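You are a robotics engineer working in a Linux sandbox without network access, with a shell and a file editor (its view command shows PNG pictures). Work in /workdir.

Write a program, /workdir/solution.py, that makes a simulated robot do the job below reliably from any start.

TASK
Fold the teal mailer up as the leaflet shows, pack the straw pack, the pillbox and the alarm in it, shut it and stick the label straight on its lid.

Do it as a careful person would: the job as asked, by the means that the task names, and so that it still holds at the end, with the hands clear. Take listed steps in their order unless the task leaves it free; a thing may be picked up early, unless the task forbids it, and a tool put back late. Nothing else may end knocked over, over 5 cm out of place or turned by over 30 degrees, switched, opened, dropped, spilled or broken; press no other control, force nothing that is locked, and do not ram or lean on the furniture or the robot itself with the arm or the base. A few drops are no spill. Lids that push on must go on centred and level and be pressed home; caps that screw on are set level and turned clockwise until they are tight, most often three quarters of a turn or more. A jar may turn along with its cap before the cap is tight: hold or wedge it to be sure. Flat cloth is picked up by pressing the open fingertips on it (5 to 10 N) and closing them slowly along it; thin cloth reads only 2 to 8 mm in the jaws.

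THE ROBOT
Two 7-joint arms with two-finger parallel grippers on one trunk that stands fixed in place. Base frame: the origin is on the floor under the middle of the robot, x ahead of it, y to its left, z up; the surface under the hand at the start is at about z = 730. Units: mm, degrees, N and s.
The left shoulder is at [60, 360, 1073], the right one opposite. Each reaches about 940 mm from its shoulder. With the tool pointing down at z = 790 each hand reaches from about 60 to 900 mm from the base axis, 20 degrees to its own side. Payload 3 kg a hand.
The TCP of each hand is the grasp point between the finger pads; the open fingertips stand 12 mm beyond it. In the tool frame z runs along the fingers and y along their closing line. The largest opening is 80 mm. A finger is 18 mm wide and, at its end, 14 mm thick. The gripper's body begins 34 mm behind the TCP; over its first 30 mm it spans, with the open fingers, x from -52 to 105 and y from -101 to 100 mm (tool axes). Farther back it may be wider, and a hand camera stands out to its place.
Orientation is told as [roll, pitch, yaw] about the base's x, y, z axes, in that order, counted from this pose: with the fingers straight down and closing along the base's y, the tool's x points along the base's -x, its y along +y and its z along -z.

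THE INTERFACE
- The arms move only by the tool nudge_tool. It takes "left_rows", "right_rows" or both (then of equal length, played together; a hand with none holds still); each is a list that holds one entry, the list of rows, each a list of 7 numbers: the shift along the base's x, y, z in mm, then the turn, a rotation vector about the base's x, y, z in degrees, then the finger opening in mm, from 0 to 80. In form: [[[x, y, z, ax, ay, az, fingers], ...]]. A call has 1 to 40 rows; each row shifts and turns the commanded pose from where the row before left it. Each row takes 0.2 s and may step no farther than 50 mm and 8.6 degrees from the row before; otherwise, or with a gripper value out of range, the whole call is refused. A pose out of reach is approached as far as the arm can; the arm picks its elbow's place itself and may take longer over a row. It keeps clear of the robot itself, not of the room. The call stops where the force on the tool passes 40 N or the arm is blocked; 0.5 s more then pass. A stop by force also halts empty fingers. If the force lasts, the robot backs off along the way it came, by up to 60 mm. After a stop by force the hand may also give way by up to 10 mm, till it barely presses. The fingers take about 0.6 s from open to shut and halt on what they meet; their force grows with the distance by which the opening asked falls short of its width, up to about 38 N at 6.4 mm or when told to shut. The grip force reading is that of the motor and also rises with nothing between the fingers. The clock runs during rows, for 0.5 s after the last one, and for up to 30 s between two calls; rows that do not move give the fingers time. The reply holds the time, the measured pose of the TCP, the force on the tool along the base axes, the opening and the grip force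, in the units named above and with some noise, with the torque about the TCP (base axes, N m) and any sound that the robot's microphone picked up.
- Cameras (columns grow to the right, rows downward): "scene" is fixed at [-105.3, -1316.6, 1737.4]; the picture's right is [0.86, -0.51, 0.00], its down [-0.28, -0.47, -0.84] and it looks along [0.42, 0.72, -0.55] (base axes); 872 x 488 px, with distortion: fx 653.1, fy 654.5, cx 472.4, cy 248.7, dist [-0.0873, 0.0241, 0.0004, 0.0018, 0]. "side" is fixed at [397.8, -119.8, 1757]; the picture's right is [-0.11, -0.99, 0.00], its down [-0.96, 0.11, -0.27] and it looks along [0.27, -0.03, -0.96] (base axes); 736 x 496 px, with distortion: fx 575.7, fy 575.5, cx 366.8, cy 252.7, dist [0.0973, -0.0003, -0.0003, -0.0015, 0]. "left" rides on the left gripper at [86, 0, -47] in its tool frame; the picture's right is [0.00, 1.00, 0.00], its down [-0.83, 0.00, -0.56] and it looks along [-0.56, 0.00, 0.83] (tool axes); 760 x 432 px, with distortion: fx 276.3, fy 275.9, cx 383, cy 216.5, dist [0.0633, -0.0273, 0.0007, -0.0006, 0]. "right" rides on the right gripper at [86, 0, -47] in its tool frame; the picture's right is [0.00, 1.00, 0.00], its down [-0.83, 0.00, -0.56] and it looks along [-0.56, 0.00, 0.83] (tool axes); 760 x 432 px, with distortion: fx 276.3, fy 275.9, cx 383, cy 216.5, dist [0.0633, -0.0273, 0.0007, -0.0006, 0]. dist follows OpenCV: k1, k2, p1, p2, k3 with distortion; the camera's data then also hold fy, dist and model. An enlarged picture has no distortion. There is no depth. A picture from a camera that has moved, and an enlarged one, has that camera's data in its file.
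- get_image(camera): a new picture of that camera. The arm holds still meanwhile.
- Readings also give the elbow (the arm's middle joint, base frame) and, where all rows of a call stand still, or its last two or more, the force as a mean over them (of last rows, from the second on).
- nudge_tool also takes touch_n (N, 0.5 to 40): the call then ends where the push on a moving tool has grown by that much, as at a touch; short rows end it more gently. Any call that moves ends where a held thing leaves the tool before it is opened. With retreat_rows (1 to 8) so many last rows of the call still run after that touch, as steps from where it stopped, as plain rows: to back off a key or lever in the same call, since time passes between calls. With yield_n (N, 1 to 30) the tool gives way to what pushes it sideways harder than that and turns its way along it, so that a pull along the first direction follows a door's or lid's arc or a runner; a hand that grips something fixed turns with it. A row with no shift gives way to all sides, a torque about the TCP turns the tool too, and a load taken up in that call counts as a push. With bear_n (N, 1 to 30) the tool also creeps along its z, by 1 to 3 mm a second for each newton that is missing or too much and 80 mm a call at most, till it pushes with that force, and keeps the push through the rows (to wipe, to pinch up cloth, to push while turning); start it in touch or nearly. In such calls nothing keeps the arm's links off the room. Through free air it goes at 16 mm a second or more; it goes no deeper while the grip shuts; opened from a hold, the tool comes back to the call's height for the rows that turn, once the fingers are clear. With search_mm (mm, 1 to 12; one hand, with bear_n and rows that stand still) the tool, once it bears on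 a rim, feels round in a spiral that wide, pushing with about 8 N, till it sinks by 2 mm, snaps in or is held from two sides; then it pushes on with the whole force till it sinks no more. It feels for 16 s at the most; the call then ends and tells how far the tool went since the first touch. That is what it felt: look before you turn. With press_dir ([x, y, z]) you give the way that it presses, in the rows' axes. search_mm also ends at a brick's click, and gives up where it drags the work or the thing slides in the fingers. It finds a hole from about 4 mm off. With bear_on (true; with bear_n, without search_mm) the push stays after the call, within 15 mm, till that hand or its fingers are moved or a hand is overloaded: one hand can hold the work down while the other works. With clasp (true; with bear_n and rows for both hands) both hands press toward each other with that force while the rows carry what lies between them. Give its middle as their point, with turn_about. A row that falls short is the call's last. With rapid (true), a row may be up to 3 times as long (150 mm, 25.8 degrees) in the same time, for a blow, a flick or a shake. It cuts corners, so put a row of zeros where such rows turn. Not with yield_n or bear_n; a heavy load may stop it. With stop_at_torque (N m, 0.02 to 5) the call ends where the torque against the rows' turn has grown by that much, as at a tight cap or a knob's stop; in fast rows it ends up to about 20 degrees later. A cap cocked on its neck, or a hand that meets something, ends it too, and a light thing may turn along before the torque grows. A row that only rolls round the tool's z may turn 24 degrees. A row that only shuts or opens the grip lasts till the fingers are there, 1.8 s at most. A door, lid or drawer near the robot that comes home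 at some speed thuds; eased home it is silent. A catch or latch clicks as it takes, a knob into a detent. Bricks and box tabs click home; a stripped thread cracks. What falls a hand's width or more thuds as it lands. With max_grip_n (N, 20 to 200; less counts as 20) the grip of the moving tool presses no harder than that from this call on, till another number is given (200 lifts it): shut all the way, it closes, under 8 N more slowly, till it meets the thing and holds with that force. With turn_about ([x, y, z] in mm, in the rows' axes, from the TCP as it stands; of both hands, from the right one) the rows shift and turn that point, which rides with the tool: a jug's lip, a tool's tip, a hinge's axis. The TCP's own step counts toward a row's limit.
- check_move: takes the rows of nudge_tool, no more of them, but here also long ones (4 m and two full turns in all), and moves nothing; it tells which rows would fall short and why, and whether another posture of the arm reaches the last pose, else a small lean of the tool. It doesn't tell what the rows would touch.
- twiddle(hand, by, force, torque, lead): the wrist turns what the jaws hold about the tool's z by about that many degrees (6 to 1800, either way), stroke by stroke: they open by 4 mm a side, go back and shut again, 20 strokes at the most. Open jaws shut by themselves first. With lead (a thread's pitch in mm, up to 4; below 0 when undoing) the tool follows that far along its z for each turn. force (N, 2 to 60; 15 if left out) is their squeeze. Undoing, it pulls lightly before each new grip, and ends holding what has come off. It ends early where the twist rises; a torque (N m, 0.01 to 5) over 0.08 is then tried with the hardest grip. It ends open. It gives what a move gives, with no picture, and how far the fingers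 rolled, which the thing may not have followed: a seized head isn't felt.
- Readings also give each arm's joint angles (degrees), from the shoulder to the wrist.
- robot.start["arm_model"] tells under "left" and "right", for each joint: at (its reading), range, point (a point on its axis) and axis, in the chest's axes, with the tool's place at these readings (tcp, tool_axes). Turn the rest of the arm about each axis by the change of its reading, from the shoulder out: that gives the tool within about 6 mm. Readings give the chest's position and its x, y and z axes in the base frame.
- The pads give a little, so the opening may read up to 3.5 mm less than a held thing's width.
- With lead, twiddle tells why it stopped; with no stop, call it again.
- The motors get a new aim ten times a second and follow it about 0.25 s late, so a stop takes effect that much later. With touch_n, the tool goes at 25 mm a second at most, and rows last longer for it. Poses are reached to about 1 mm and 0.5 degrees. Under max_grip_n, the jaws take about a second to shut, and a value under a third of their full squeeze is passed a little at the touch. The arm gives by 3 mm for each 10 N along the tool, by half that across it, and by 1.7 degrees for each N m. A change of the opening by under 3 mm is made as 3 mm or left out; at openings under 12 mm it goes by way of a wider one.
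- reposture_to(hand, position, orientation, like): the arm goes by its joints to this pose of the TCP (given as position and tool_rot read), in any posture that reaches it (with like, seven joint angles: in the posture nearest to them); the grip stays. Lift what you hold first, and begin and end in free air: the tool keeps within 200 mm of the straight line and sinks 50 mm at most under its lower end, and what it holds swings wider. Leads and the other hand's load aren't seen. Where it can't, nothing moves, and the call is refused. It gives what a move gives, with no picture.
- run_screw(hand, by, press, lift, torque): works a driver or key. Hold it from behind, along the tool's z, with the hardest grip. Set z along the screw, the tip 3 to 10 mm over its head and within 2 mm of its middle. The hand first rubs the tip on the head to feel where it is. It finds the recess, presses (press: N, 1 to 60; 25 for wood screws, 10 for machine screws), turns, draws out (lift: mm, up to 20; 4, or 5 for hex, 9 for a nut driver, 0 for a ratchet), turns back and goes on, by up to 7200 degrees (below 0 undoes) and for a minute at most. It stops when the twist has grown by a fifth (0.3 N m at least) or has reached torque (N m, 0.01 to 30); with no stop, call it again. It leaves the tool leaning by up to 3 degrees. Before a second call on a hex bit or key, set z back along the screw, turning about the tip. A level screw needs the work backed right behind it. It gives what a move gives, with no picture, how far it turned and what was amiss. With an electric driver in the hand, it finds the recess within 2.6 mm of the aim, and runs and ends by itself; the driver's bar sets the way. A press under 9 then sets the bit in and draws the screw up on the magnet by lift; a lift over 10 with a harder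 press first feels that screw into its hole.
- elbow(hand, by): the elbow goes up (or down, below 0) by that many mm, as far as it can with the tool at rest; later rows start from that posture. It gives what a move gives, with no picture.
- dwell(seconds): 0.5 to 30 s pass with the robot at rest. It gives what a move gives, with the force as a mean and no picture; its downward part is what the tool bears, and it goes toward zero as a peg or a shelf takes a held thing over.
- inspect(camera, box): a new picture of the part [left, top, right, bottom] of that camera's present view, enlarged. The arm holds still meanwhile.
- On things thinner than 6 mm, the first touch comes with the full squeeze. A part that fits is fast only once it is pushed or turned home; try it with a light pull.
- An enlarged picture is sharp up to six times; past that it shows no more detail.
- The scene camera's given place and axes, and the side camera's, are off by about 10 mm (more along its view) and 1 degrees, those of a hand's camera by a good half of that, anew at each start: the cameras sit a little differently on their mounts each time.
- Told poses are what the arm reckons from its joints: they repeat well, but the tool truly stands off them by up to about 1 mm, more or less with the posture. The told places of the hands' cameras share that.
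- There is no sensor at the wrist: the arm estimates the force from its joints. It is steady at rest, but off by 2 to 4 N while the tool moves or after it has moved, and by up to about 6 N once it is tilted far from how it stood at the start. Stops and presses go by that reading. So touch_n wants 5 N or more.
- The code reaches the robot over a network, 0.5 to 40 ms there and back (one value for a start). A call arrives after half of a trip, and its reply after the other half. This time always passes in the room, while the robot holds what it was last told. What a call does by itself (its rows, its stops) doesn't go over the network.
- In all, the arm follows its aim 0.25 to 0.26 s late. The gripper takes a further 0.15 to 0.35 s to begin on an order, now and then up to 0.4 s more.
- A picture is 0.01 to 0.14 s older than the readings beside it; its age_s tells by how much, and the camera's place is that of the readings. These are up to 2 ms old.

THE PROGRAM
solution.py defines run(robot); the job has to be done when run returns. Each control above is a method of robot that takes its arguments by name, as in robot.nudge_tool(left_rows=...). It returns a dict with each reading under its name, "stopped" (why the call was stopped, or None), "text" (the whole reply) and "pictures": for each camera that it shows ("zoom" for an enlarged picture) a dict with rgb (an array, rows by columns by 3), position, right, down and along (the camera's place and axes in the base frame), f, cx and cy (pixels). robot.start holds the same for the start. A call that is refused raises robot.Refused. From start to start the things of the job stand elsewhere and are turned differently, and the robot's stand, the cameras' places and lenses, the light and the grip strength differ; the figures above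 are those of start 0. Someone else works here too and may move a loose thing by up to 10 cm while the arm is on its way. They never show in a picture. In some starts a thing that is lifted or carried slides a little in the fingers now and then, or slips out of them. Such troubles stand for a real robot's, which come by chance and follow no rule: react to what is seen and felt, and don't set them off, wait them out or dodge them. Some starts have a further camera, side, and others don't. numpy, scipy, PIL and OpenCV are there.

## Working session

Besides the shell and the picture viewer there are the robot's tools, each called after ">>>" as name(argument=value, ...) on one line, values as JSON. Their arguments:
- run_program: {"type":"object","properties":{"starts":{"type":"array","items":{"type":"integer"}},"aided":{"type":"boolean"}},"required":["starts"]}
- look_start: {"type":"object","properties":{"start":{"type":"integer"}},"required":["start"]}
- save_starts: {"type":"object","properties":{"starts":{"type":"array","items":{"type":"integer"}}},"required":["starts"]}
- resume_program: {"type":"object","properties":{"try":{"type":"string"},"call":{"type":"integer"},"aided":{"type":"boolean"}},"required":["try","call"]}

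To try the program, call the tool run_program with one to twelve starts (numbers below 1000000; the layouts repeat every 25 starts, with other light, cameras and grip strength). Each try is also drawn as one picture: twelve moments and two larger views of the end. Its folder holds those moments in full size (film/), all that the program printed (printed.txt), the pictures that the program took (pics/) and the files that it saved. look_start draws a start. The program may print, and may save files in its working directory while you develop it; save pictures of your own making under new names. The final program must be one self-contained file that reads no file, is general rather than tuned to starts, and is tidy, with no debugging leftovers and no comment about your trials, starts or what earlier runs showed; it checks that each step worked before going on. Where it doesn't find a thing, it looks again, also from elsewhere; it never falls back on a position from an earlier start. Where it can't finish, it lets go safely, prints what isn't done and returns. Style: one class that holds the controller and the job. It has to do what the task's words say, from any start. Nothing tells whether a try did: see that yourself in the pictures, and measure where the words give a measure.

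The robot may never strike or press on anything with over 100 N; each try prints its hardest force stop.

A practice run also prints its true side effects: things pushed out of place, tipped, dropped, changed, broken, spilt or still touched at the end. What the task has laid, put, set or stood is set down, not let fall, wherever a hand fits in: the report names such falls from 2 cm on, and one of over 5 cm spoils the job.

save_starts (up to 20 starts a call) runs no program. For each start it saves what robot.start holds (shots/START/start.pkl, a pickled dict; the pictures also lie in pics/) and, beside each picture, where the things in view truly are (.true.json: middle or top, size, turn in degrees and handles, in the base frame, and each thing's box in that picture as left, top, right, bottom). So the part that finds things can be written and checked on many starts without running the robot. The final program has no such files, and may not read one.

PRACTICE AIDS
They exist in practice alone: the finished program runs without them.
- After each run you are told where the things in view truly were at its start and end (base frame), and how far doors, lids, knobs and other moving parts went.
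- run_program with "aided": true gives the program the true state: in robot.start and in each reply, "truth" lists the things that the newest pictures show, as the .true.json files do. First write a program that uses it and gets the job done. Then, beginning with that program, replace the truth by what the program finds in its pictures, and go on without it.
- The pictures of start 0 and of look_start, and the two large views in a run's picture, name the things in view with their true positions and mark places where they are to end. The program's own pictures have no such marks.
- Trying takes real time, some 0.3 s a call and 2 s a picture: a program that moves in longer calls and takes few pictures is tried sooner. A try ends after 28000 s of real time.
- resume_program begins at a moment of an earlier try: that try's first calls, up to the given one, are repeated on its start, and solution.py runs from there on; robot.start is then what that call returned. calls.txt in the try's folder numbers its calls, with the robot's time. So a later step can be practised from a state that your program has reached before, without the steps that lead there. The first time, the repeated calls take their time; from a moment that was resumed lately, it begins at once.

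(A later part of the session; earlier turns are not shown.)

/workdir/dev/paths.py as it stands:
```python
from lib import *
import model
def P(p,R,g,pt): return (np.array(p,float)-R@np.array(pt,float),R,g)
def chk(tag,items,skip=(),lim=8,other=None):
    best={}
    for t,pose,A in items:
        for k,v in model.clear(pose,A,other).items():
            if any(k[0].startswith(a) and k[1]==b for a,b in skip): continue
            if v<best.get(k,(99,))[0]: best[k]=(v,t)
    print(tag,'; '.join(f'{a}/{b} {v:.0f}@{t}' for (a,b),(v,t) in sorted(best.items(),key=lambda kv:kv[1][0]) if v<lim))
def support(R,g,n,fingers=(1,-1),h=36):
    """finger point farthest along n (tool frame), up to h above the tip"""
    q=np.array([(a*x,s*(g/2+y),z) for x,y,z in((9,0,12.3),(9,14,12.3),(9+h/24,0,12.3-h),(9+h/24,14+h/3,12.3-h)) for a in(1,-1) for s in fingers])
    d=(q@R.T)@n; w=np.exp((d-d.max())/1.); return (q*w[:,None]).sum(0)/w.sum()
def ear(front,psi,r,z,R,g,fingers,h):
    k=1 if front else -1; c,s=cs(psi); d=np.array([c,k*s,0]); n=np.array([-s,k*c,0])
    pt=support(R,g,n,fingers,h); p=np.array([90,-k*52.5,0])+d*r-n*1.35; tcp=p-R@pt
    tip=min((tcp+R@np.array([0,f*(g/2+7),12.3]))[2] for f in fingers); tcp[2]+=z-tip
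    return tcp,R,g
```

```bash
cd /workdir; ls; cat solution.py
```

```text
dev
pics
runs
shots
solution.py
start0
import sys,time; sys.path.insert(0,'/workdir/dev')
from seq import *
def run(robot):
    c=B(robot); c.frame(480,-1,-90)
    try:
        look(c); s_ears(c,-1); s_roll(c,1); s_roll(c,-1); s_wing(c,1); s_wing(c,-1); print(c.A())
    except Abort: c.pic('scene')
```

```bash
cd /workdir; cat dev/lib.py; cat dev/seq.py
```

```text
import numpy as np, cv2, json
from scipy.spatial.transform import Rotation as Rot
R0=np.diag([-1.,1.,-1.])
def rpy(r=0,p=0,y=0): return Rot.from_euler('xyz',[r,p,y],degrees=True).as_matrix()@R0
def rv(v): return Rot.from_rotvec(np.array(v,float),degrees=True).as_matrix()
def logm(R): return Rot.from_matrix(R).as_rotvec(degrees=True)
class Abort(Exception): pass
class C:
    def __init__(s,robot):
        s.robot=robot; s.r=robot.start; s.truth={}
        s.note(robot.start)
        s.cmd={h:[s.pos(h),s.rot(h),min(80,max(0,s.r[h+'_gripper_width']))] for h in('left','right')}
    def note(s,r):
        if 'left_position' in r: s.r=r
        T={t['name']:t for t in r.get('truth') or []}; s.truth.update(T); m=T.get('teal mailer') or s.truth.get('teal mailer')
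        for n,kids,k in(('back wall',('lid',),1),):
            n='teal mailer '+n; kid=T.get('teal mailer lid')
            if n not in T and kid and m:
                q=(np.array(kid['pivot'],float)-m['centre'])@rv([0,0,m['yaw']]); s.truth[n]={'now':float(round(np.degrees(np.arctan2(q[2],q[1]-51.5))))}
        return r
    def pos(s,h): return np.array(s.r[h+'_position'],float)
    def rot(s,h): return rpy(*s.r[h+'_tool_rot'])
    def force(s,h): return np.array(s.r[h+'_wrist_force'],float)
    def sync(s,h): s.cmd[h][0]=s.pos(h); s.cmd[h][1]=s.rot(h)
    def go(s,left=None,right=None,v=40,w=8,log=True,**kw):
        """each hand: list of (p,R,g) waypoints (None keeps); equal counts"""
        W={h:(x if isinstance(x,list) else [x]) for h,x in(('left',left),('right',right)) if x is not None}
        n=len(next(iter(W.values()))); rows={h:[] for h in W}
        for i in range(n):
            seg={};k=1
            for h in W:
                p,R,g=W[h][i]; p0,Rr,g0=s.cmd[h]
                p=p0 if p is None else np.array(p,float); R=Rr if R is None else R; g=g0 if g is None else g
                d=p-p0; a=logm(R@Rr.T); seg[h]=(d,a,g); s.cmd[h]=[p,R,g]
                k=max(k,int(np.ceil(np.linalg.norm(d)/v-1e-6)),int(np.ceil(np.linalg.norm(a)/w-1e-6)))
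            for h in W:
                d,a,g=seg[h]; rows[h]+=[[*map(float,d/k),*map(float,a/k),float(g)]]*k
        N=len(next(iter(rows.values())))
        for i in range(0,N,40):
            s.n=getattr(s,'n',0)+1; r=s.note(s.robot.nudge_tool(**{h+'_rows':[rows[h][i:i+40]] for h in W},**kw))
            short=[k for k in r if 'out of reach' in k]
            if short:
                print('SHORT',short[0][:5],r[short[0]][:200]); raise Abort()
            if r['stopped'] or short:
                for h in W: s.sync(h)
                break
        if log: s.show(list(W))
        return r
    def show(s,hs=('left','right')):
        r=s.r
        print('t',r['t'],' | '.join(f"{h[0]} {r[h+'_position']} e{np.round(s.pos(h)-s.cmd[h][0],1).tolist()} {r[h+'_tool_rot']} F{r[h+'_wrist_force']} g{r[h+'_gripper_width']}" for h in hs),r['stopped'] or '',[l for l in r['text'].split('\n') if 'sound' in l or 'heard' in l] or '')
    def pic(s,cam):
        return s.note(s.robot.get_image(camera=cam))['pictures'][cam]
    def zoom(s,cam,P,size):
        """enlarge round base point P, size mm wide"""
        c=s.robot.start['pictures'][cam] if cam in('side','scene') else None
        if c is None:
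            R=s.rot(cam); c=dict(s.cam0(cam))
        d=np.array(P,float)-c['position']; z=d@c['along']; H,Wd=c['shape'] if 'shape' in c else c['rgb'].shape[:2]
        u=c['cx']+c['f']*(d@c['right'])/z; v=c['cy']+c['f']*(d@c['down'])/z; a=c['f']*size/z/2; b=a*H/Wd
        box=[int(max(0,u-a)),int(max(0,v-b)),int(min(Wd,u+a)),int(min(H,v+b))]
        return s.note(s.robot.inspect(camera=cam,box=box))['pictures']['zoom']
    def cam0(s,h):
        R=s.rot(h)
        return dict(position=s.pos(h)+R@[86,0,-47],right=R@[0,1,0],down=R@[-.8275,0,-.5615],along=R@[-.5615,0,.8275],f=276,cx=380,cy=216,shape=(432,760))
    def angles(s):
        print('   ',{n[12:]:t['now'] for n,t in s.truth.items() if 'now' in t},{k:s.truth['teal mailer'][k] for k in('centre','yaw','tilt')})
    def a(s,n): return s.truth.get('teal mailer '+n,{}).get('now')
np.set_printoptions(suppress=True,precision=1)
def ori(cam,lean=0,to=0):
    """mailer-frame tool orientation: camera side toward heading cam (deg from +X), hand leaning by lean toward heading to"""
    t=np.radians(to)
    return rv(lean*np.array([-np.sin(t),np.cos(t),0]))@rv([0,0,cam-180])@R0
class B(C):
    def frame(s,x,y,yaw): s.O=np.array([x,y,730.]); s.M=rv([0,0,yaw])
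    def tframe(s):
        t=s.truth['teal mailer']; s.frame(t['centre'][0],t['centre'][1],t['yaw'])
    def W(s,p,R,g=None,pt=(0,0,12.3)):
        """waypoint that puts tool point pt at mailer point p"""
        return (s.O+s.M@(np.array(p,float)-R@np.array(pt,float)),s.M@R,g)
    def loc(s,h,pt=(0,0,12.3)): return (s.pos(h)+s.rot(h)@np.array(pt,float)-s.O)@s.M
    def st(s,tag,hs='',names=()):
        t=s.truth['teal mailer']; H={'l':'left','r':'right'}
        print(tag,s.r['t'],*[f"{h}{s.loc(H[h])} e{(s.pos(H[h])-s.cmd[H[h]][0])@s.M} F{s.force(H[h])@s.M}" for h in hs],[s.a(n) for n in names],(np.array(t['centre'])-s.O)@s.M,t['yaw'],t['tilt'],s.r['stopped'] or '')
    def m(s,left=None,right=None,ok=False,**k):
        r=s.go(left=left,right=right,log=False,**k)
        if r['stopped']:
            print('STOP',r['stopped'][:90],r['left_joint angles'],r['right_joint angles'])
            if not ok: raise Abort()
        import arm; g=arm.gap(r['left_joint angles'],r['right_joint angles'],1)[0]
        if g[0]<40: print('   gap',*g)
        for l in r['text'].split('\n'):
            if not l.startswith(('t:','left','right','chest','stop')): print('  >>',l[:200])
        return r
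    def wait(s,t): s.note(s.robot.dwell(seconds=t))
    def check(s,left=None,right=None):
        rows={}
        for h,ws in(('left',left),('right',right)):
            if ws is None: continue
            p0,R0_,g0=s.cmd[h]; rr=[]
            for p,R,g in ws:
                rr.append([*map(float,p-p0),*map(float,logm(R@R0_.T)),float(g0 if g is None else g)]); p0,R0_=p,R
            rows[h+'_rows']=[rr]
        return s.robot.check_move(**rows)['text']
    def A(s): return {n[12:]:t['now'] for n,t in s.truth.items() if 'now' in t}
    def mp(s,h): return ((s.pos(h)-s.O)@s.M,s.M.T@s.rot(h),s.r[h+'_gripper_width'])
    def rep(s,h,tag='',lim=5):
        import model; model.report('     '+tag+' '+h,s.mp(h),s.A(),s.mp('left' if h=='right' else 'right'),lim)
    def fine(s):
        """mailer frame from all flat hinge pivots"""
        t=s.truth; m=t['teal mailer']; K={'front wall':(0,-51.5),'back wall':(0,51.5),'left outer wall':(-93.3,0),'right outer wall':(93.3,0)}
        a=[(0,0)]+[v for k,v in K.items() if 'pivot' in t.get('teal mailer '+k,{})]; b=[m['centre'][:2]]+[t['teal mailer '+k]['pivot'][:2] for k in K if 'pivot' in t.get('teal mailer '+k,{})]
        a=np.array(a,float)@[1,1j]; b=np.array(b,float)@[1,1j]; y=np.degrees(np.angle(((b-b.mean())*np.conj(a-a.mean())).sum())); y=m['yaw']+np.clip((y-m['yaw']+180)%360-180,-.5,.5)
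        o=b.mean()-a.mean()*np.exp(1j*np.radians(y)); s.frame(o.real,o.imag,y)
def low(R,g):
    """lowest fingertip corner (tool frame) for orientation R"""
    q=np.array([(x,y,12.3) for x in(-9,9) for y in(-g/2-14,g/2+14)]); z=(q@R.T)[:,2]; return q[z<z.min()+.3].mean(0)
def cs(a): return np.cos(np.radians(a)),np.sin(np.radians(a))
from lib import *
Z=np.array([0,0,1.])
def bear(c,h,n,k=6,d=(0,0,-1),on=True):
    g=c.cmd[h][2]; r=c.note(c.robot.nudge_tool(**{h+'_rows':[[[0,0,0,0,0,0,g]]*k]},bear_n=n,bear_on=on,press_dir=list(map(float,d))))
    for l in r['text'].split('\n'):
        if not l.startswith(('t:','left','right','chest')): print('  >>',l[:300])
    c.sync(h)
def press(c,h,p,R,g,n=22,up=70):
    pt=low(R,g); p=np.array(p,float)
    c.m(**{h:[c.W(p+[0,0,up],R,g,pt),c.W(p+[0,0,3],R,g,pt)]},v=25); c.m(**{h:c.W(p-[0,0,2],R,g,pt)},v=1.2); bear(c,h,n)
def up(c,h,d=80,v=25): c.m(**{h:(c.cmd[h][0]+[0,0,d],None,None)},v=v); c.sync(h)
def feel(c,h,gap=.8):
    """from 4 mm above: touch the table, return how much higher than told it is"""
    c.sync(h); z=c.pos(h)[2]; up(c,h,-3.5,1); a=c.pos(h)[2]; bear(c,h,7,4,on=False); z0=c.pos(h)[2]; f=c.force(h)[2]; L=[]
    for i in range(4):
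        d=z0+gap-c.pos(h)[2]
        if abs(d)<.3: break
        up(c,h,d,1); L+=[c.pos(h)[2]-z0,c.force(h)[2]]
    print('  feel',np.array([z-742.3,a-742.3,z0-742.3,f]),np.array(L)); return z0-742.3
def park(c,h,z=170):
    s=-1 if h=='left' else 1
    c.m(**{h:c.W((s*230,0,z),ori(90-90*s),None)})
def pad(R,o,g): return (0,np.sign(R[:,1]@o)*g/2,12.3)
def s_front(c):
    c.m(left=c.W((-150,-70,150),ori(180),80),right=c.W((120,30,150),ori(90),80)); c.pic('side'); c.fine()
    press(c,'right',(100,32,2.7),ori(90,15,90),80,26); c.st('hold','r')
    o=np.array([0,-1,0.]); H=np.array([-58,-51.5,0]); L=62.5; n='front wall'
    def Wp(r,z,lean,g,d=0):
        R=ori(180,lean,-90); p=np.array(pad(R,o,g))-[0,0,d]; return c.W(H+o*r+Z*z,R,g,p)
    c.m(left=[Wp(L+12,60,18,80,6),Wp(L+12,12,18,80,6)],v=25); c.m(left=Wp(L+8,0,18,80,6),v=2); c.st('down','l'); c.m(left=Wp(L-1,0,18,80,6),v=2); c.st('edge','l',[n])
    for A in((4,8),(14,20),(30,40,50),(60,70,80,90)):
        c.m(left=[Wp(L*cs(a)[0]+1.35*cs(a)[1]-np.interp(a,[0,15,40,80],[2,4,3,0]),1.35+L*cs(a)[1]-1.35*cs(a)[0],np.interp(a,[0,50,90],[18,18,5]),np.interp(a,[45,90],[80,30]),np.interp(a,[30,90],[6,12])) for a in A],v=3); c.st('  fold','l',[n])
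    c.m(left=[Wp(50*cs(a)[0]+1.35*cs(a)[1],1.35+50*cs(a)[1]-1.35*cs(a)[0],5,30) for a in(105,120,135,145,151)],v=4); c.st('over','lr',[n,'left front ear','right front ear']); c.rep('left'); c.rep('right')
    c.wait(10)
    c.m(left=[Wp(-25,48,5,30),Wp(15,50,5,30),Wp(15,100,5,30)],v=10); c.st('free','',[n])
    up(c,'right',130)
def s_back(c):
    c.m(right=c.W((130,0,160),ori(0),80))
    c.m(left=c.W((-120,200,160),ori(-90),70),right=c.W((120,-15,160),ori(-90),80)); c.pic('side'); c.pic('left'); c.fine()
    press(c,'right',(10,-12,2.7),ori(-90),80,21,110); c.st('hold','r')
    o=np.array([0,1,0.]); H=np.array([0,51.5,0]); L=219.8; N=['back wall','lid','tuck flap']
    Wp=lambda r,z,lean=0,d=0,p=0:c.W(H+o*r+Z*z,ori(-90,lean,90),70,(9-p,0,12.3-d))
    c.m(left=[Wp(L+6,70),Wp(L+6,4)],v=25); c.m(left=Wp(L+6,-1),v=1); c.m(left=Wp(L-3.5,-1),v=2); c.st('edge','l',N)
    for P in([(215.5,14,5),(212.4,26,10),(206,43,15),(198,60,18),(190,76,20)],[(200,58,15),(212,35,10),(219,22,8),(232,18,8)]):
        c.m(left=[Wp(*p) for p in P],v=3,w=2); c.st('  curl','l',N)
    c.m(left=[Wp(232,10,25),Wp(210,10,25)],v=3); c.st('  wedge','l',N)
    def Wa(a): return Wp((L-3)*cs(a)[0],(L-3)*cs(a)[1],np.interp(a,[40,60],[25,18]),22)
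    for A in((10,15,20),(25,30,40,50,60)):
        c.m(left=[Wa(a) for a in A],v=4 if A[0]<20 else 8,w=2); c.st('  fold','l',N)
    c.m(left=[Wa(a) for a in(50,40,30,22)]+[Wp(L+15,60,20),Wp(L+15,140,10)],v=12); c.st('free','l',N)
    up(c,'right',110); c.m(right=c.W((200,0,120),ori(0),64))
def s_back2(c):
    c.pic('side'); c.pic('left'); c.fine()
    press(c,'right',(192,0,2.7),ori(0,10,0),64,20); c.st('hold','r')
    o=np.array([0,1,0.]); H=np.array([-35,51.5,1.35]); L=219.8; N=['back wall','lid','tuck flap']
    Wp=lambda r,z,lean=0,d=0,p=0:c.W(H+o*r+Z*z,ori(-90,lean,90),30,(9-p,0,12.3-d))
    Wa=lambda a,r,lean,d=0:Wp(r*cs(a)[0]+1.35*cs(a)[1],r*cs(a)[1]-1.35*cs(a)[0],lean,d)
    c.m(left=[Wp(L+15,140,20),Wa(22,L+12,22,22),Wa(28,L-6,22,22)],v=15)
    for A in((40,50),(60,70,80,90)):
        c.m(left=[Wa(a,L-6,22,22) for a in A],v=14); c.st('  fold','l',N)
    for A in(((100,190,24),(112,190,26),(124,188,28)),((128,150,28),(128,100,28)),((126,52,28),(138,52,20)),((146,52,12),),((151,52,10),),((155,52,10),)):
        c.m(left=[Wa(*a) for a in A],v=14 if A[0][1]>60 else 5); c.st('  over','l',N+['front wall','left back ear'])
    c.rep('left'); c.rep('right'); c.wait(10)
    c.m(left=[Wa(*a) for a in((138,52,20),(126,60,28),(126,100,28),(122,150,28),(112,195,26),(95,195,24),(80,205,20))],v=12); up(c,'left',50); up(c,'right',100); c.pic('side'); c.pic('scene'); print(c.A())

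from paths import support, ear as earpose
SX=np.diag([-1.,1,1]); TY=np.diag([1.,-1,1])
class Side:
    """right-hand-side poses, mirrored for s=-1"""
    def __init__(q,c,s): q.c=c; q.s=s; q.h,q.o=('right','left') if s>0 else ('left','right'); q.n='right ' if s>0 else 'left '
    def T(q,p,R,g):
        if q.s<0: p,R=SX@p,SX@R@TY
        return q.c.W(p,R,g,(0,0,0))
    def W(q,p,R,g,pt=(0,0,12.3)): return q.T(np.array(p,float)-R@np.array(pt,float),R,g)
    def m(q,a=None,b=None,**k): return q.c.m(**{h:x for h,x in((q.h,a),(q.o,b)) if x is not None},**k)
    def press(q,p,R,g,n,up=90):
        pt=low(R,g); p=np.array(p,float)
        q.m(b=[q.W(p+[0,0,up],R,g,pt),q.W(p+[0,0,3],R,g,pt)],v=25); q.m(b=q.W(p-[0,0,2],R,g,pt),v=1.2); bear(q.c,q.o,n)
    def home(q,z=150): q.m(q.W((250,-10,z),ori(0),None),q.W((-250,-10,z),ori(180),None))
def look(c):
    c.pic('side'); c.pic('scene'); c.fine()
def s_slide(c,x,y=0,yaw=-90):
    q=Side(c,1); q.home(200); look(c); R=ori(0,7,-90); P=lambda z,g:c.W((40,-53-z*.11,z),R,g)
    c.m(right=[P(170,30),P(38,30)],v=20); c.m(right=P(38,0)); c.wait(.6); c.st('pinch','r'); c.frame(x,y,yaw)
    c.m(right=P(38,0),v=12,w=3); c.m(right=P(38,30)); c.wait(.6); c.m(right=P(130,30)); q.home(200); look(c); c.st('slid')
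def s_curl(c,s):
    q=Side(c,s); N=[q.n+n for n in('outer wall','wall top','inner wall')]
    q.m(q.W((250,0,120),ori(0),50),q.W((-180,-10,120),ori(-90,15,-90),80)); q.press((-10,0,2.7),ori(-90,15,-90),80,20,120)
    L=131; Wp=lambda r,z,lean=0:q.W((93.3+r,0,z),ori(0,lean,0),50,(-9,0,12.3))
    q.m([Wp(L+8,60),Wp(L+8,4)],v=25); dz=feel(c,q.h); q.m(Wp(L-4,dz+.8),v=2); c.st('edge',q.h[0],N)
    for P in([(L-5,10,5),(L-8,22,10)],[(L-14,36,15)],[(L-22,48,18),(L-28,54,20)],[(L-12,36,15),(L+2,22,10),(L+15,22,10)]):
        q.m([Wp(*p) for p in P],v=3,w=2); c.st('  curl',q.h[0],N)
    q.m(Wp(L+20,120)); up(c,q.o,115); q.m(b=q.W((-180,-10,120),ori(-90,15,-90),80)); q.home(); look(c); print([c.a(n) for n in N])
def s_ears(c,s):
    q=Side(c,s); N=[q.n+'back ear','back wall',q.n+'front ear','front wall']
    q.m(b=q.W((-175,0,120),ori(180,20,180),50)); q.press((-147,0,2.7),ori(180,20,180),50,20,50)
    K=[-16,15,50,90,125,155]
    def back(p,dr=0,dz=0):
        f_=lambda v:np.interp(p,K,v); y=f_([0,0,-30,-70,-90,-90]); R=ori(y,f_([37,30,25,25,26,30]),y)
        return q.T(*earpose(0,p,38+dr,f_([30,30,33,35,35,36])+dz,R,f_([80,64,34,34,34,34]),(-1,),14))
    def square():
        P=lambda x,y,z=118:q.W((x,y,z),ori(0,37,0),80,(0,-40,12.3))
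        q.m([P(190,102),P(120,102)],v=20); q.m([P(120,36),P(120,66),P(175,66)],v=8); c.st('square','',N)
    if s<0: square()
    q.m([back(-26,60,50),back(-26,30,5),back(-26)],v=20)
    for A in((0,15,32,50),(70,90,108,125,140,155,165)):
        q.m([back(a) for a in A],v=6,w=5); c.st('  bear',q.h[0],N)
    c.rep(q.h); c.wait(10)
    q.m([back(a) for a in(140,115,90,70)]+[back(70,0,60)],v=10); c.st('free','',N)
    def front(p,dz=0):
        f_=lambda v:np.interp(p,[0,45,90,130,155],v); lx,ly=f_([8,20,21,15,12]),f_([14,12,6,6,6])
        return q.T(*earpose(1,p,f_([41,41,37,33,35]),f_([26,28,29,28,27])+dz,ori(-90,np.hypot(lx,ly),np.degrees(np.arctan2(-ly,lx))),0,(1,-1),18))
    q.m([front(-36,70),front(-36)],v=20)
    for A in((0,15,32,50),(70,90,108,125,140,155,165)):
        q.m([front(a) for a in A],v=6,w=5); c.st('  fear',q.h[0],N)
    c.rep(q.h); c.wait(10)
    q.m([front(a) for a in(140,115,90,70)]+[front(70,70)],v=10)
    if s<0:
        P=lambda y,z:q.W((45,y,z),ori(-90,14,-90),0,(-9,0,12.3))
        q.m([P(-85,100),P(-85,46)],v=15); q.m([P(-50,46),P(-66,46),P(-75,100)],v=5)
        q.m([q.W((170,-60,120),ori(-50),80),q.W((220,0,130),ori(0),80)]); square()
    up(c,q.o,60); q.home(); look(c); c.st('free','',N)

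import post
def O(lx,ly,cam=-90): return ori(cam,np.hypot(lx,ly),np.degrees(np.arctan2(-ly,lx)))
def ready(q,pa,pb):
    c=q.c
    if not hasattr(c,'arms'):
        import pickle; D=c.robot.start if 'arm_model' in c.robot.start else pickle.load(open('/workdir/shots/6/start.pkl','rb')); c.arms={h:post.Arm(D,h) for h in('left','right')}
    ob=c.O+np.array([(X,35,z) for X in(-75,-25,25,75) for z in(160,220)])@c.M.T
    qa,qb,info=post.plan(c.arms[q.h],c.r[q.h+'_joint angles'],pa,c.arms[q.o],c.r[q.o+'_joint angles'],pb,ob); print('plan',info)
    for h,j in((q.h,qa),(q.o,qb)):
        if np.abs(j-c.r[h+'_joint angles']).max()>6:
            t=c.r['t']; r=c.note(c.robot.reposture_to(hand=h,position=c.r[h+'_position'],orientation=c.r[h+'_tool_rot'],like=list(map(float,j)))); c.sync(h); print('  repost',round(r['t']-t,1),np.array(r[h+'_joint angles'])-j,r['stopped'] or '')
def palm(q,X,z): return q.W((X,-57,z),O(15,0),0,(0,-95,-34))
def palm_on(q,X,n=19):
    q.m(b=[palm(q,X,150),palm(q,X,80)],v=25); q.m(b=[palm(q,X,z) for z in(76,72,69,66.5,64.5,62.5,60.5)],v=5); bear(q.c,q.o,n)
def s_roll(c,s):
    q=Side(c,s); N=[q.n+n for n in('outer wall','wall top','inner wall','front ear','back ear')]+['front wall','back wall']
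    L=131; Wp=lambda r,z,lean=22,d=0:q.W((93.3+r,-15,z),ori(0,lean,0),0,(-9,0,12.3-d))
    Wa=lambda a:Wp((L+1)*cs(a)[0],(L+1)*cs(a)[1],24,20)
    heel=lambda X,z,lx,g:q.W((X,-22,z),O(lx,11),g,(0,g/2+14,12.3))
    toe=lambda X,z,lx,g,ly=0:q.W((X,-22,z),O(lx,ly),g,(0,g/2,12.3))
    A=[Wp(L+16,120),Wp(L+16,30)]; Bq=[Wp(L+16,9.5),Wp(L-6,9.5)]; Cq=[Wa(a) for a in(14,20,30,42,55)]+[q.W((162,-18,88),O(24,7,-45),0),heel(143,97,22,0)]
    D=[heel(118,107,22,40),heel(93,110,22,80),heel(72,107,22,80),heel(56,95,22,80),heel(45,80,22,80),heel(40,73,21,80)]
    E=[toe(50,52,14,56,8),toe(54,38,6,48,3),toe(60,29,0,44)]; out=[toe(72,100,0,36,10),q.W((220,-40,130),ori(-60),None)]
    ready(q,A+Bq+Cq+D+E+[toe(86,25,0,0)]+out,[palm(q,-55,150),palm(q,-55,63)])
    palm_on(q,-55); c.st('hold',q.o[0],N)
    q.m(A,v=25); q.m(Bq,v=4); c.st('wedge',q.h[0],N[:3]); q.m(Cq,v=6,w=6); c.st('  yaw',q.h[0],N[:3]); q.m(D,v=4); c.st('  over',q.h[0],N)
    q.m(b=[palm(q,-55,150),palm(q,-160,170)],v=25); q.m(E,v=4); c.st('  down',q.h[0],N[:3])
    dz=c.pos(q.h)[2]-c.cmd[q.h][0][2]
    for z in(29,24.5):
        q.m([toe(70,z-dz,0,28)]+[toe(86,z-dz,0,0)]*4,v=4,ok=True); c.st('  pinch%.0f'%c.r[q.h+'_gripper_width'],q.h[0],N[:3])
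        if c.r[q.h+'_gripper_width']<12.5: break
        q.m([toe(76,z-dz,0,32)]*2,v=4)
    q.m((None,None,8))
    bear(c,q.h,29,16,on=False); c.st('  push%.0f'%c.r[q.h+'_gripper_width'],q.h[0],N[:3])
    q.m([(None,None,20)]*3); bear(c,q.h,29,10,on=False); c.st('  push%.0f'%c.r[q.h+'_gripper_width'],q.h[0],N[:3])
    q.m([(None,None,36)]*3); q.m(out,v=15); q.home(); look(c); c.st('end','',N)
def s_wing(c,s):
    q=Side(c,s); N=[q.n+'lid wing','lid']
    def wing(p,r=38,z=104,dy=0):
        R=O(np.interp(p,[0,60],[55,45]),np.interp(p,[-20,40,120],[-5,5,22])); c_,s_=cs(p); n=np.array([-s_,-c_,0]); pt=support(R,0,n,(1,-1),20)
        t=np.array([82,47+dy,0])+r*np.array([c_,-s_,0])-n*1.35-R@pt; t[2]=z-12.3*R[2,2]; return q.T(t,R,0)
    A=[wing(-18,110,150),wing(-30,75),wing(-30)]; Bq=[wing(p) for p in(0,20,45,70,90)]+[wing(110,dy=2),wing(130,dy=5),wing(145,dy=8),wing(156,dy=12)]; out=[wing(130,dy=5),wing(100),wing(70),wing(40,75),wing(0,110,150)]
    ready(q,A+Bq+out,[palm(q,-32,150),palm(q,-32,63)]); palm_on(q,-32); c.st('hold',q.o[0],N)
    q.m(A,v=20)
    for P in(Bq[:3],Bq[3:6],Bq[6:8],Bq[8:]): q.m(P,v=6,w=5); c.st('  wing',q.h[0],N)
    c.rep(q.h); c.wait(10); q.m(out,v=12); q.m(b=[palm(q,-32,150),palm(q,-160,170)]); q.home(); look(c); c.st('end','',N)
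```

```bash
cd /workdir; cat runs/046_start6/printed.txt; grep get_image runs/046_start6/calls.txt | tail -12; ls runs/046_start6 runs/046_start6/film
```

```text
square 312.3 [-10.3, 71.0, -5.5, 75.7] [ 0.3 -0.3  1. ] -90.0 0 
  bear 317.7 l[-115.     6.5   33.7] e[-1.5  0.5  0.8] F[-2.8  0.7  2.4] [44.0, 71.0, -5.5, 75.7] [ 0.3 -0.3  2. ] -90.0 1 
   gap 36 bulge bulge
  bear 322.2 l[-37.2  34.1  36. ] e[-0.8  0.6  0. ] F[-2.4 -2.3  0.7] [150.0, 70.0, -5.5, 75.7] [0.3 0.7 1. ] -90.0 0 
      left cam/front wall -1.0; f+/left back ear 0.6
free 336.4 [89.1, 70.0, -5.5, 75.7] [0.3 0.7 1. ] -90.0 0 
  fear 342.7 l[-130.5  -29.4   31.3] e[-0.4  1.   0.9] F[-1.  -3.3  1. ] [89.1, 70.0, 44.2, 75.7] [-0.7  1.7  3. ] -90.0 1 
  fear 346.6 l[-72.9 -29.5  29.3] e[-0.6  1.   0.9] F[-1.4  0.2  0.6] [89.1, 70.0, 152.4, 77.2] [-0.7  1.7  1. ] -90.0 0 
      left f-/left front ear 1.2
square 378.3 [89.1, 71.0, 90.3, 84.9] [-0.7  1.7  1. ] -90.0 0 
free 380.9 [89.1, 71.0, 90.2, 84.9] [0.1 0.4 2. ] -90.0 0 
plan j3 89,5 gap 81 lim 24,21 obst 63,121 j5 -103..-62 j6min 20
  repost 2.2 [-0.  -1.3 -0.2  0.1  1.2 -1.3 -0.8] 
  repost 1.5 [ 5.1 -0.  -5.1 -0.  -0.1  0.1  0. ] 
hold 391.7 l[-156.6  -54.3   37.9] e[0. 0. 0.] F[-3.5 -2.4 16.6] [-0.0, 7.8, 8.4, 91.3, 89.2, 86.0, 71.0] [1.1 0.4 2. ] -90.0 0 
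wedge 396.7 r[230.  -14.6   7.2] e[3.2 0.3 1.1] F[9.4 1.9 3.8] [-0.0, 7.6, 8.8] [1.1 0.4 2. ] -90.0 0 
  yaw 404.2 r[156.6 -21.4  92.8] e[0.7 0.1 1. ] F[ 0.8 -0.5 -0.6] [50.1, 16.2, 15.2] [0.1 1.4 2. ] -89.0 0 
  over 409.1 r[ 90.8 -20.2  55.4] e[ 0.4 -0.1  1.6] F[ 0.8 -0.6  0.8] [90.4, 69.2, 20.2, 91.3, 90.1, 85.3, 71.0] [0.1 1.4 2. ] -89.0 0 
  down 413.9 r[ 82.7 -22.3  30.1] e[ 0.8 -0.2  1.1] F[-0.5  0.9  2.5] [88.3, 93.7, 43.5] [7.1 0.3 1. ] -89.0 0 
  pinch9 415.9 r[ 86.1 -21.9  30.8] e[0.1 0.2 2.9] F[-0.5 -1.7  7.5] [90.0, 69.4, 110.6] [-3.9  2.4  1. ] -90.0 0 
  >> heard: click
  push9 421.3 r[ 84.2 -21.5  19.2] e[0. 0. 0.] F[ 2.5 -2.2 28.8] [90.0, 91.0, 89.5] [-5.9  2.4  2. ] -90.0 0 
  push20 425.7 r[ 82.9 -21.3  18.9] e[0. 0. 0.] F[ 5.1 -7.6 29. ] [90.4, 91.7, 87.6] [-5.9  2.4  1. ] -90.0 0 
end 434.4 [89.5, 91.4, 87.9, 89.4, 89.4, 88.5, 88.6] [0.2 0.2 1. ] -90.0 0 
plan j3 83,40 gap 34 lim 19,22 obst 96,115 j5 -2..54 j6min -14
  repost 3.5 [ 1.1  0.6 -1.3  0.  -1.1 -0.1  0.7] 
  repost 2.3 [ 1.7 -0.2 -1.7  0.1  0.1 -0.   0.1] 
hold 447.3 r[156.3 -54.4  37.2] e[0. 0. 0.] F[ 3.3 -1.7 15.7] [0.0, 0.4, 14.6, 89.7, 88.5, 89.7, 88.6] [-0.8  0.2  1. ] -90.0 0 
wedge 452.1 l[-229.4  -14.3    6.7] e[-2.8  0.6  0.6] F[-8.4 -2.   2.2] [-0.0, -0.1, 15.1] [-0.8  0.2  2. ] -90.0 0 
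  yaw 459.6 l[-155.9  -21.4   92.8] e[0.  0.1 1. ] F[-3.9 -0.6  1.8] [46.7, 9.5, 31.0] [0.2 1.2 1. ] -90.0 0 
  over 464.5 l[-90.8 -20.8  54.8] e[-0.4 -0.6  1. ] F[-2.2 -0.7  4.2] [90.1, 33.2, 63.3, 90.0, 89.7, 90.4, 88.6] [1.2 2.2 2. ] -91.0 0 
  down 469.4 l[-82.2 -21.7  30.3] e[-0.3  0.3  1.3] F[-1.5 -0.9  2.3] [87.0, 31.9, 111.2] [-0.8  2.2  1. ] -95.0 0 
  pinch9 471.4 l[-86.3 -22.4  28.4] e[-0.3 -0.3  0.7] F[-0.6 -2.9  2.6] [90.5, 55.8, 123.3] [ 3.3 12.2  2. ] -90.0 0 
  push9 475.8 l[-85.9 -21.5  28. ] e[0. 0. 0.] F[-2.7 -8.9 27.7] [90.4, 60.0, 119.6] [ 3.3 13.2  2. ] -90.0 0 
  push21 480.9 l[-85.1 -20.6  20. ] e[0. 0. 0.] F[-4.7 -6.4 29.2] [89.0, 84.2, 82.7] [ 0.3 13.2  3. ] -90.0 1 
end 489.7 [57.8, 45.0, 71.0, 88.2, 87.9, 89.8, 88.8] [  9.1 -54.4   1. ] -153.0 0 
plan j3 86,16 gap 62 lim -60,23 obst 110,128 j5 -55..66 j6min -93
  repost 3.2 [ 0.1 -0.7 -0.2  0.1  1.2 -0.8 -1. ] 
  repost 2.3 [ 50.9   0.1 -50.9   0.    0.2  -0.1   0.1] 
STOP stopped in row 7 (left hand): the force on the tool passed its limit at 40 N (the readings [47.5, 15.4, -31.5, 146.8, -8.9, 9.7, -36.3] [-76.2, 29.9, 85.6, 148.3, -53.6, 39.3, -37.3]
101 201.5 s get_image
122 236.8 s get_image
123 236.9 s get_image
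146 299.6 s get_image
147 299.6 s get_image
171 380.9 s get_image
172 380.9 s get_image
192 434.4 s get_image
193 434.4 s get_image
213 489.8 s get_image
214 489.8 s get_image
218 497.1 s get_image
runs/046_start6:
calls.txt
film
film.png
pics
printed.txt
solution.py

runs/046_start6/film:
00_297s.png
01_300s.png
02_336s.png
03_357s.png
04_378s.png
05_381s.png
06_426s.png
07_434s.png
08_460s.png
09_487s.png
10_497s.png
11_497s.png
```

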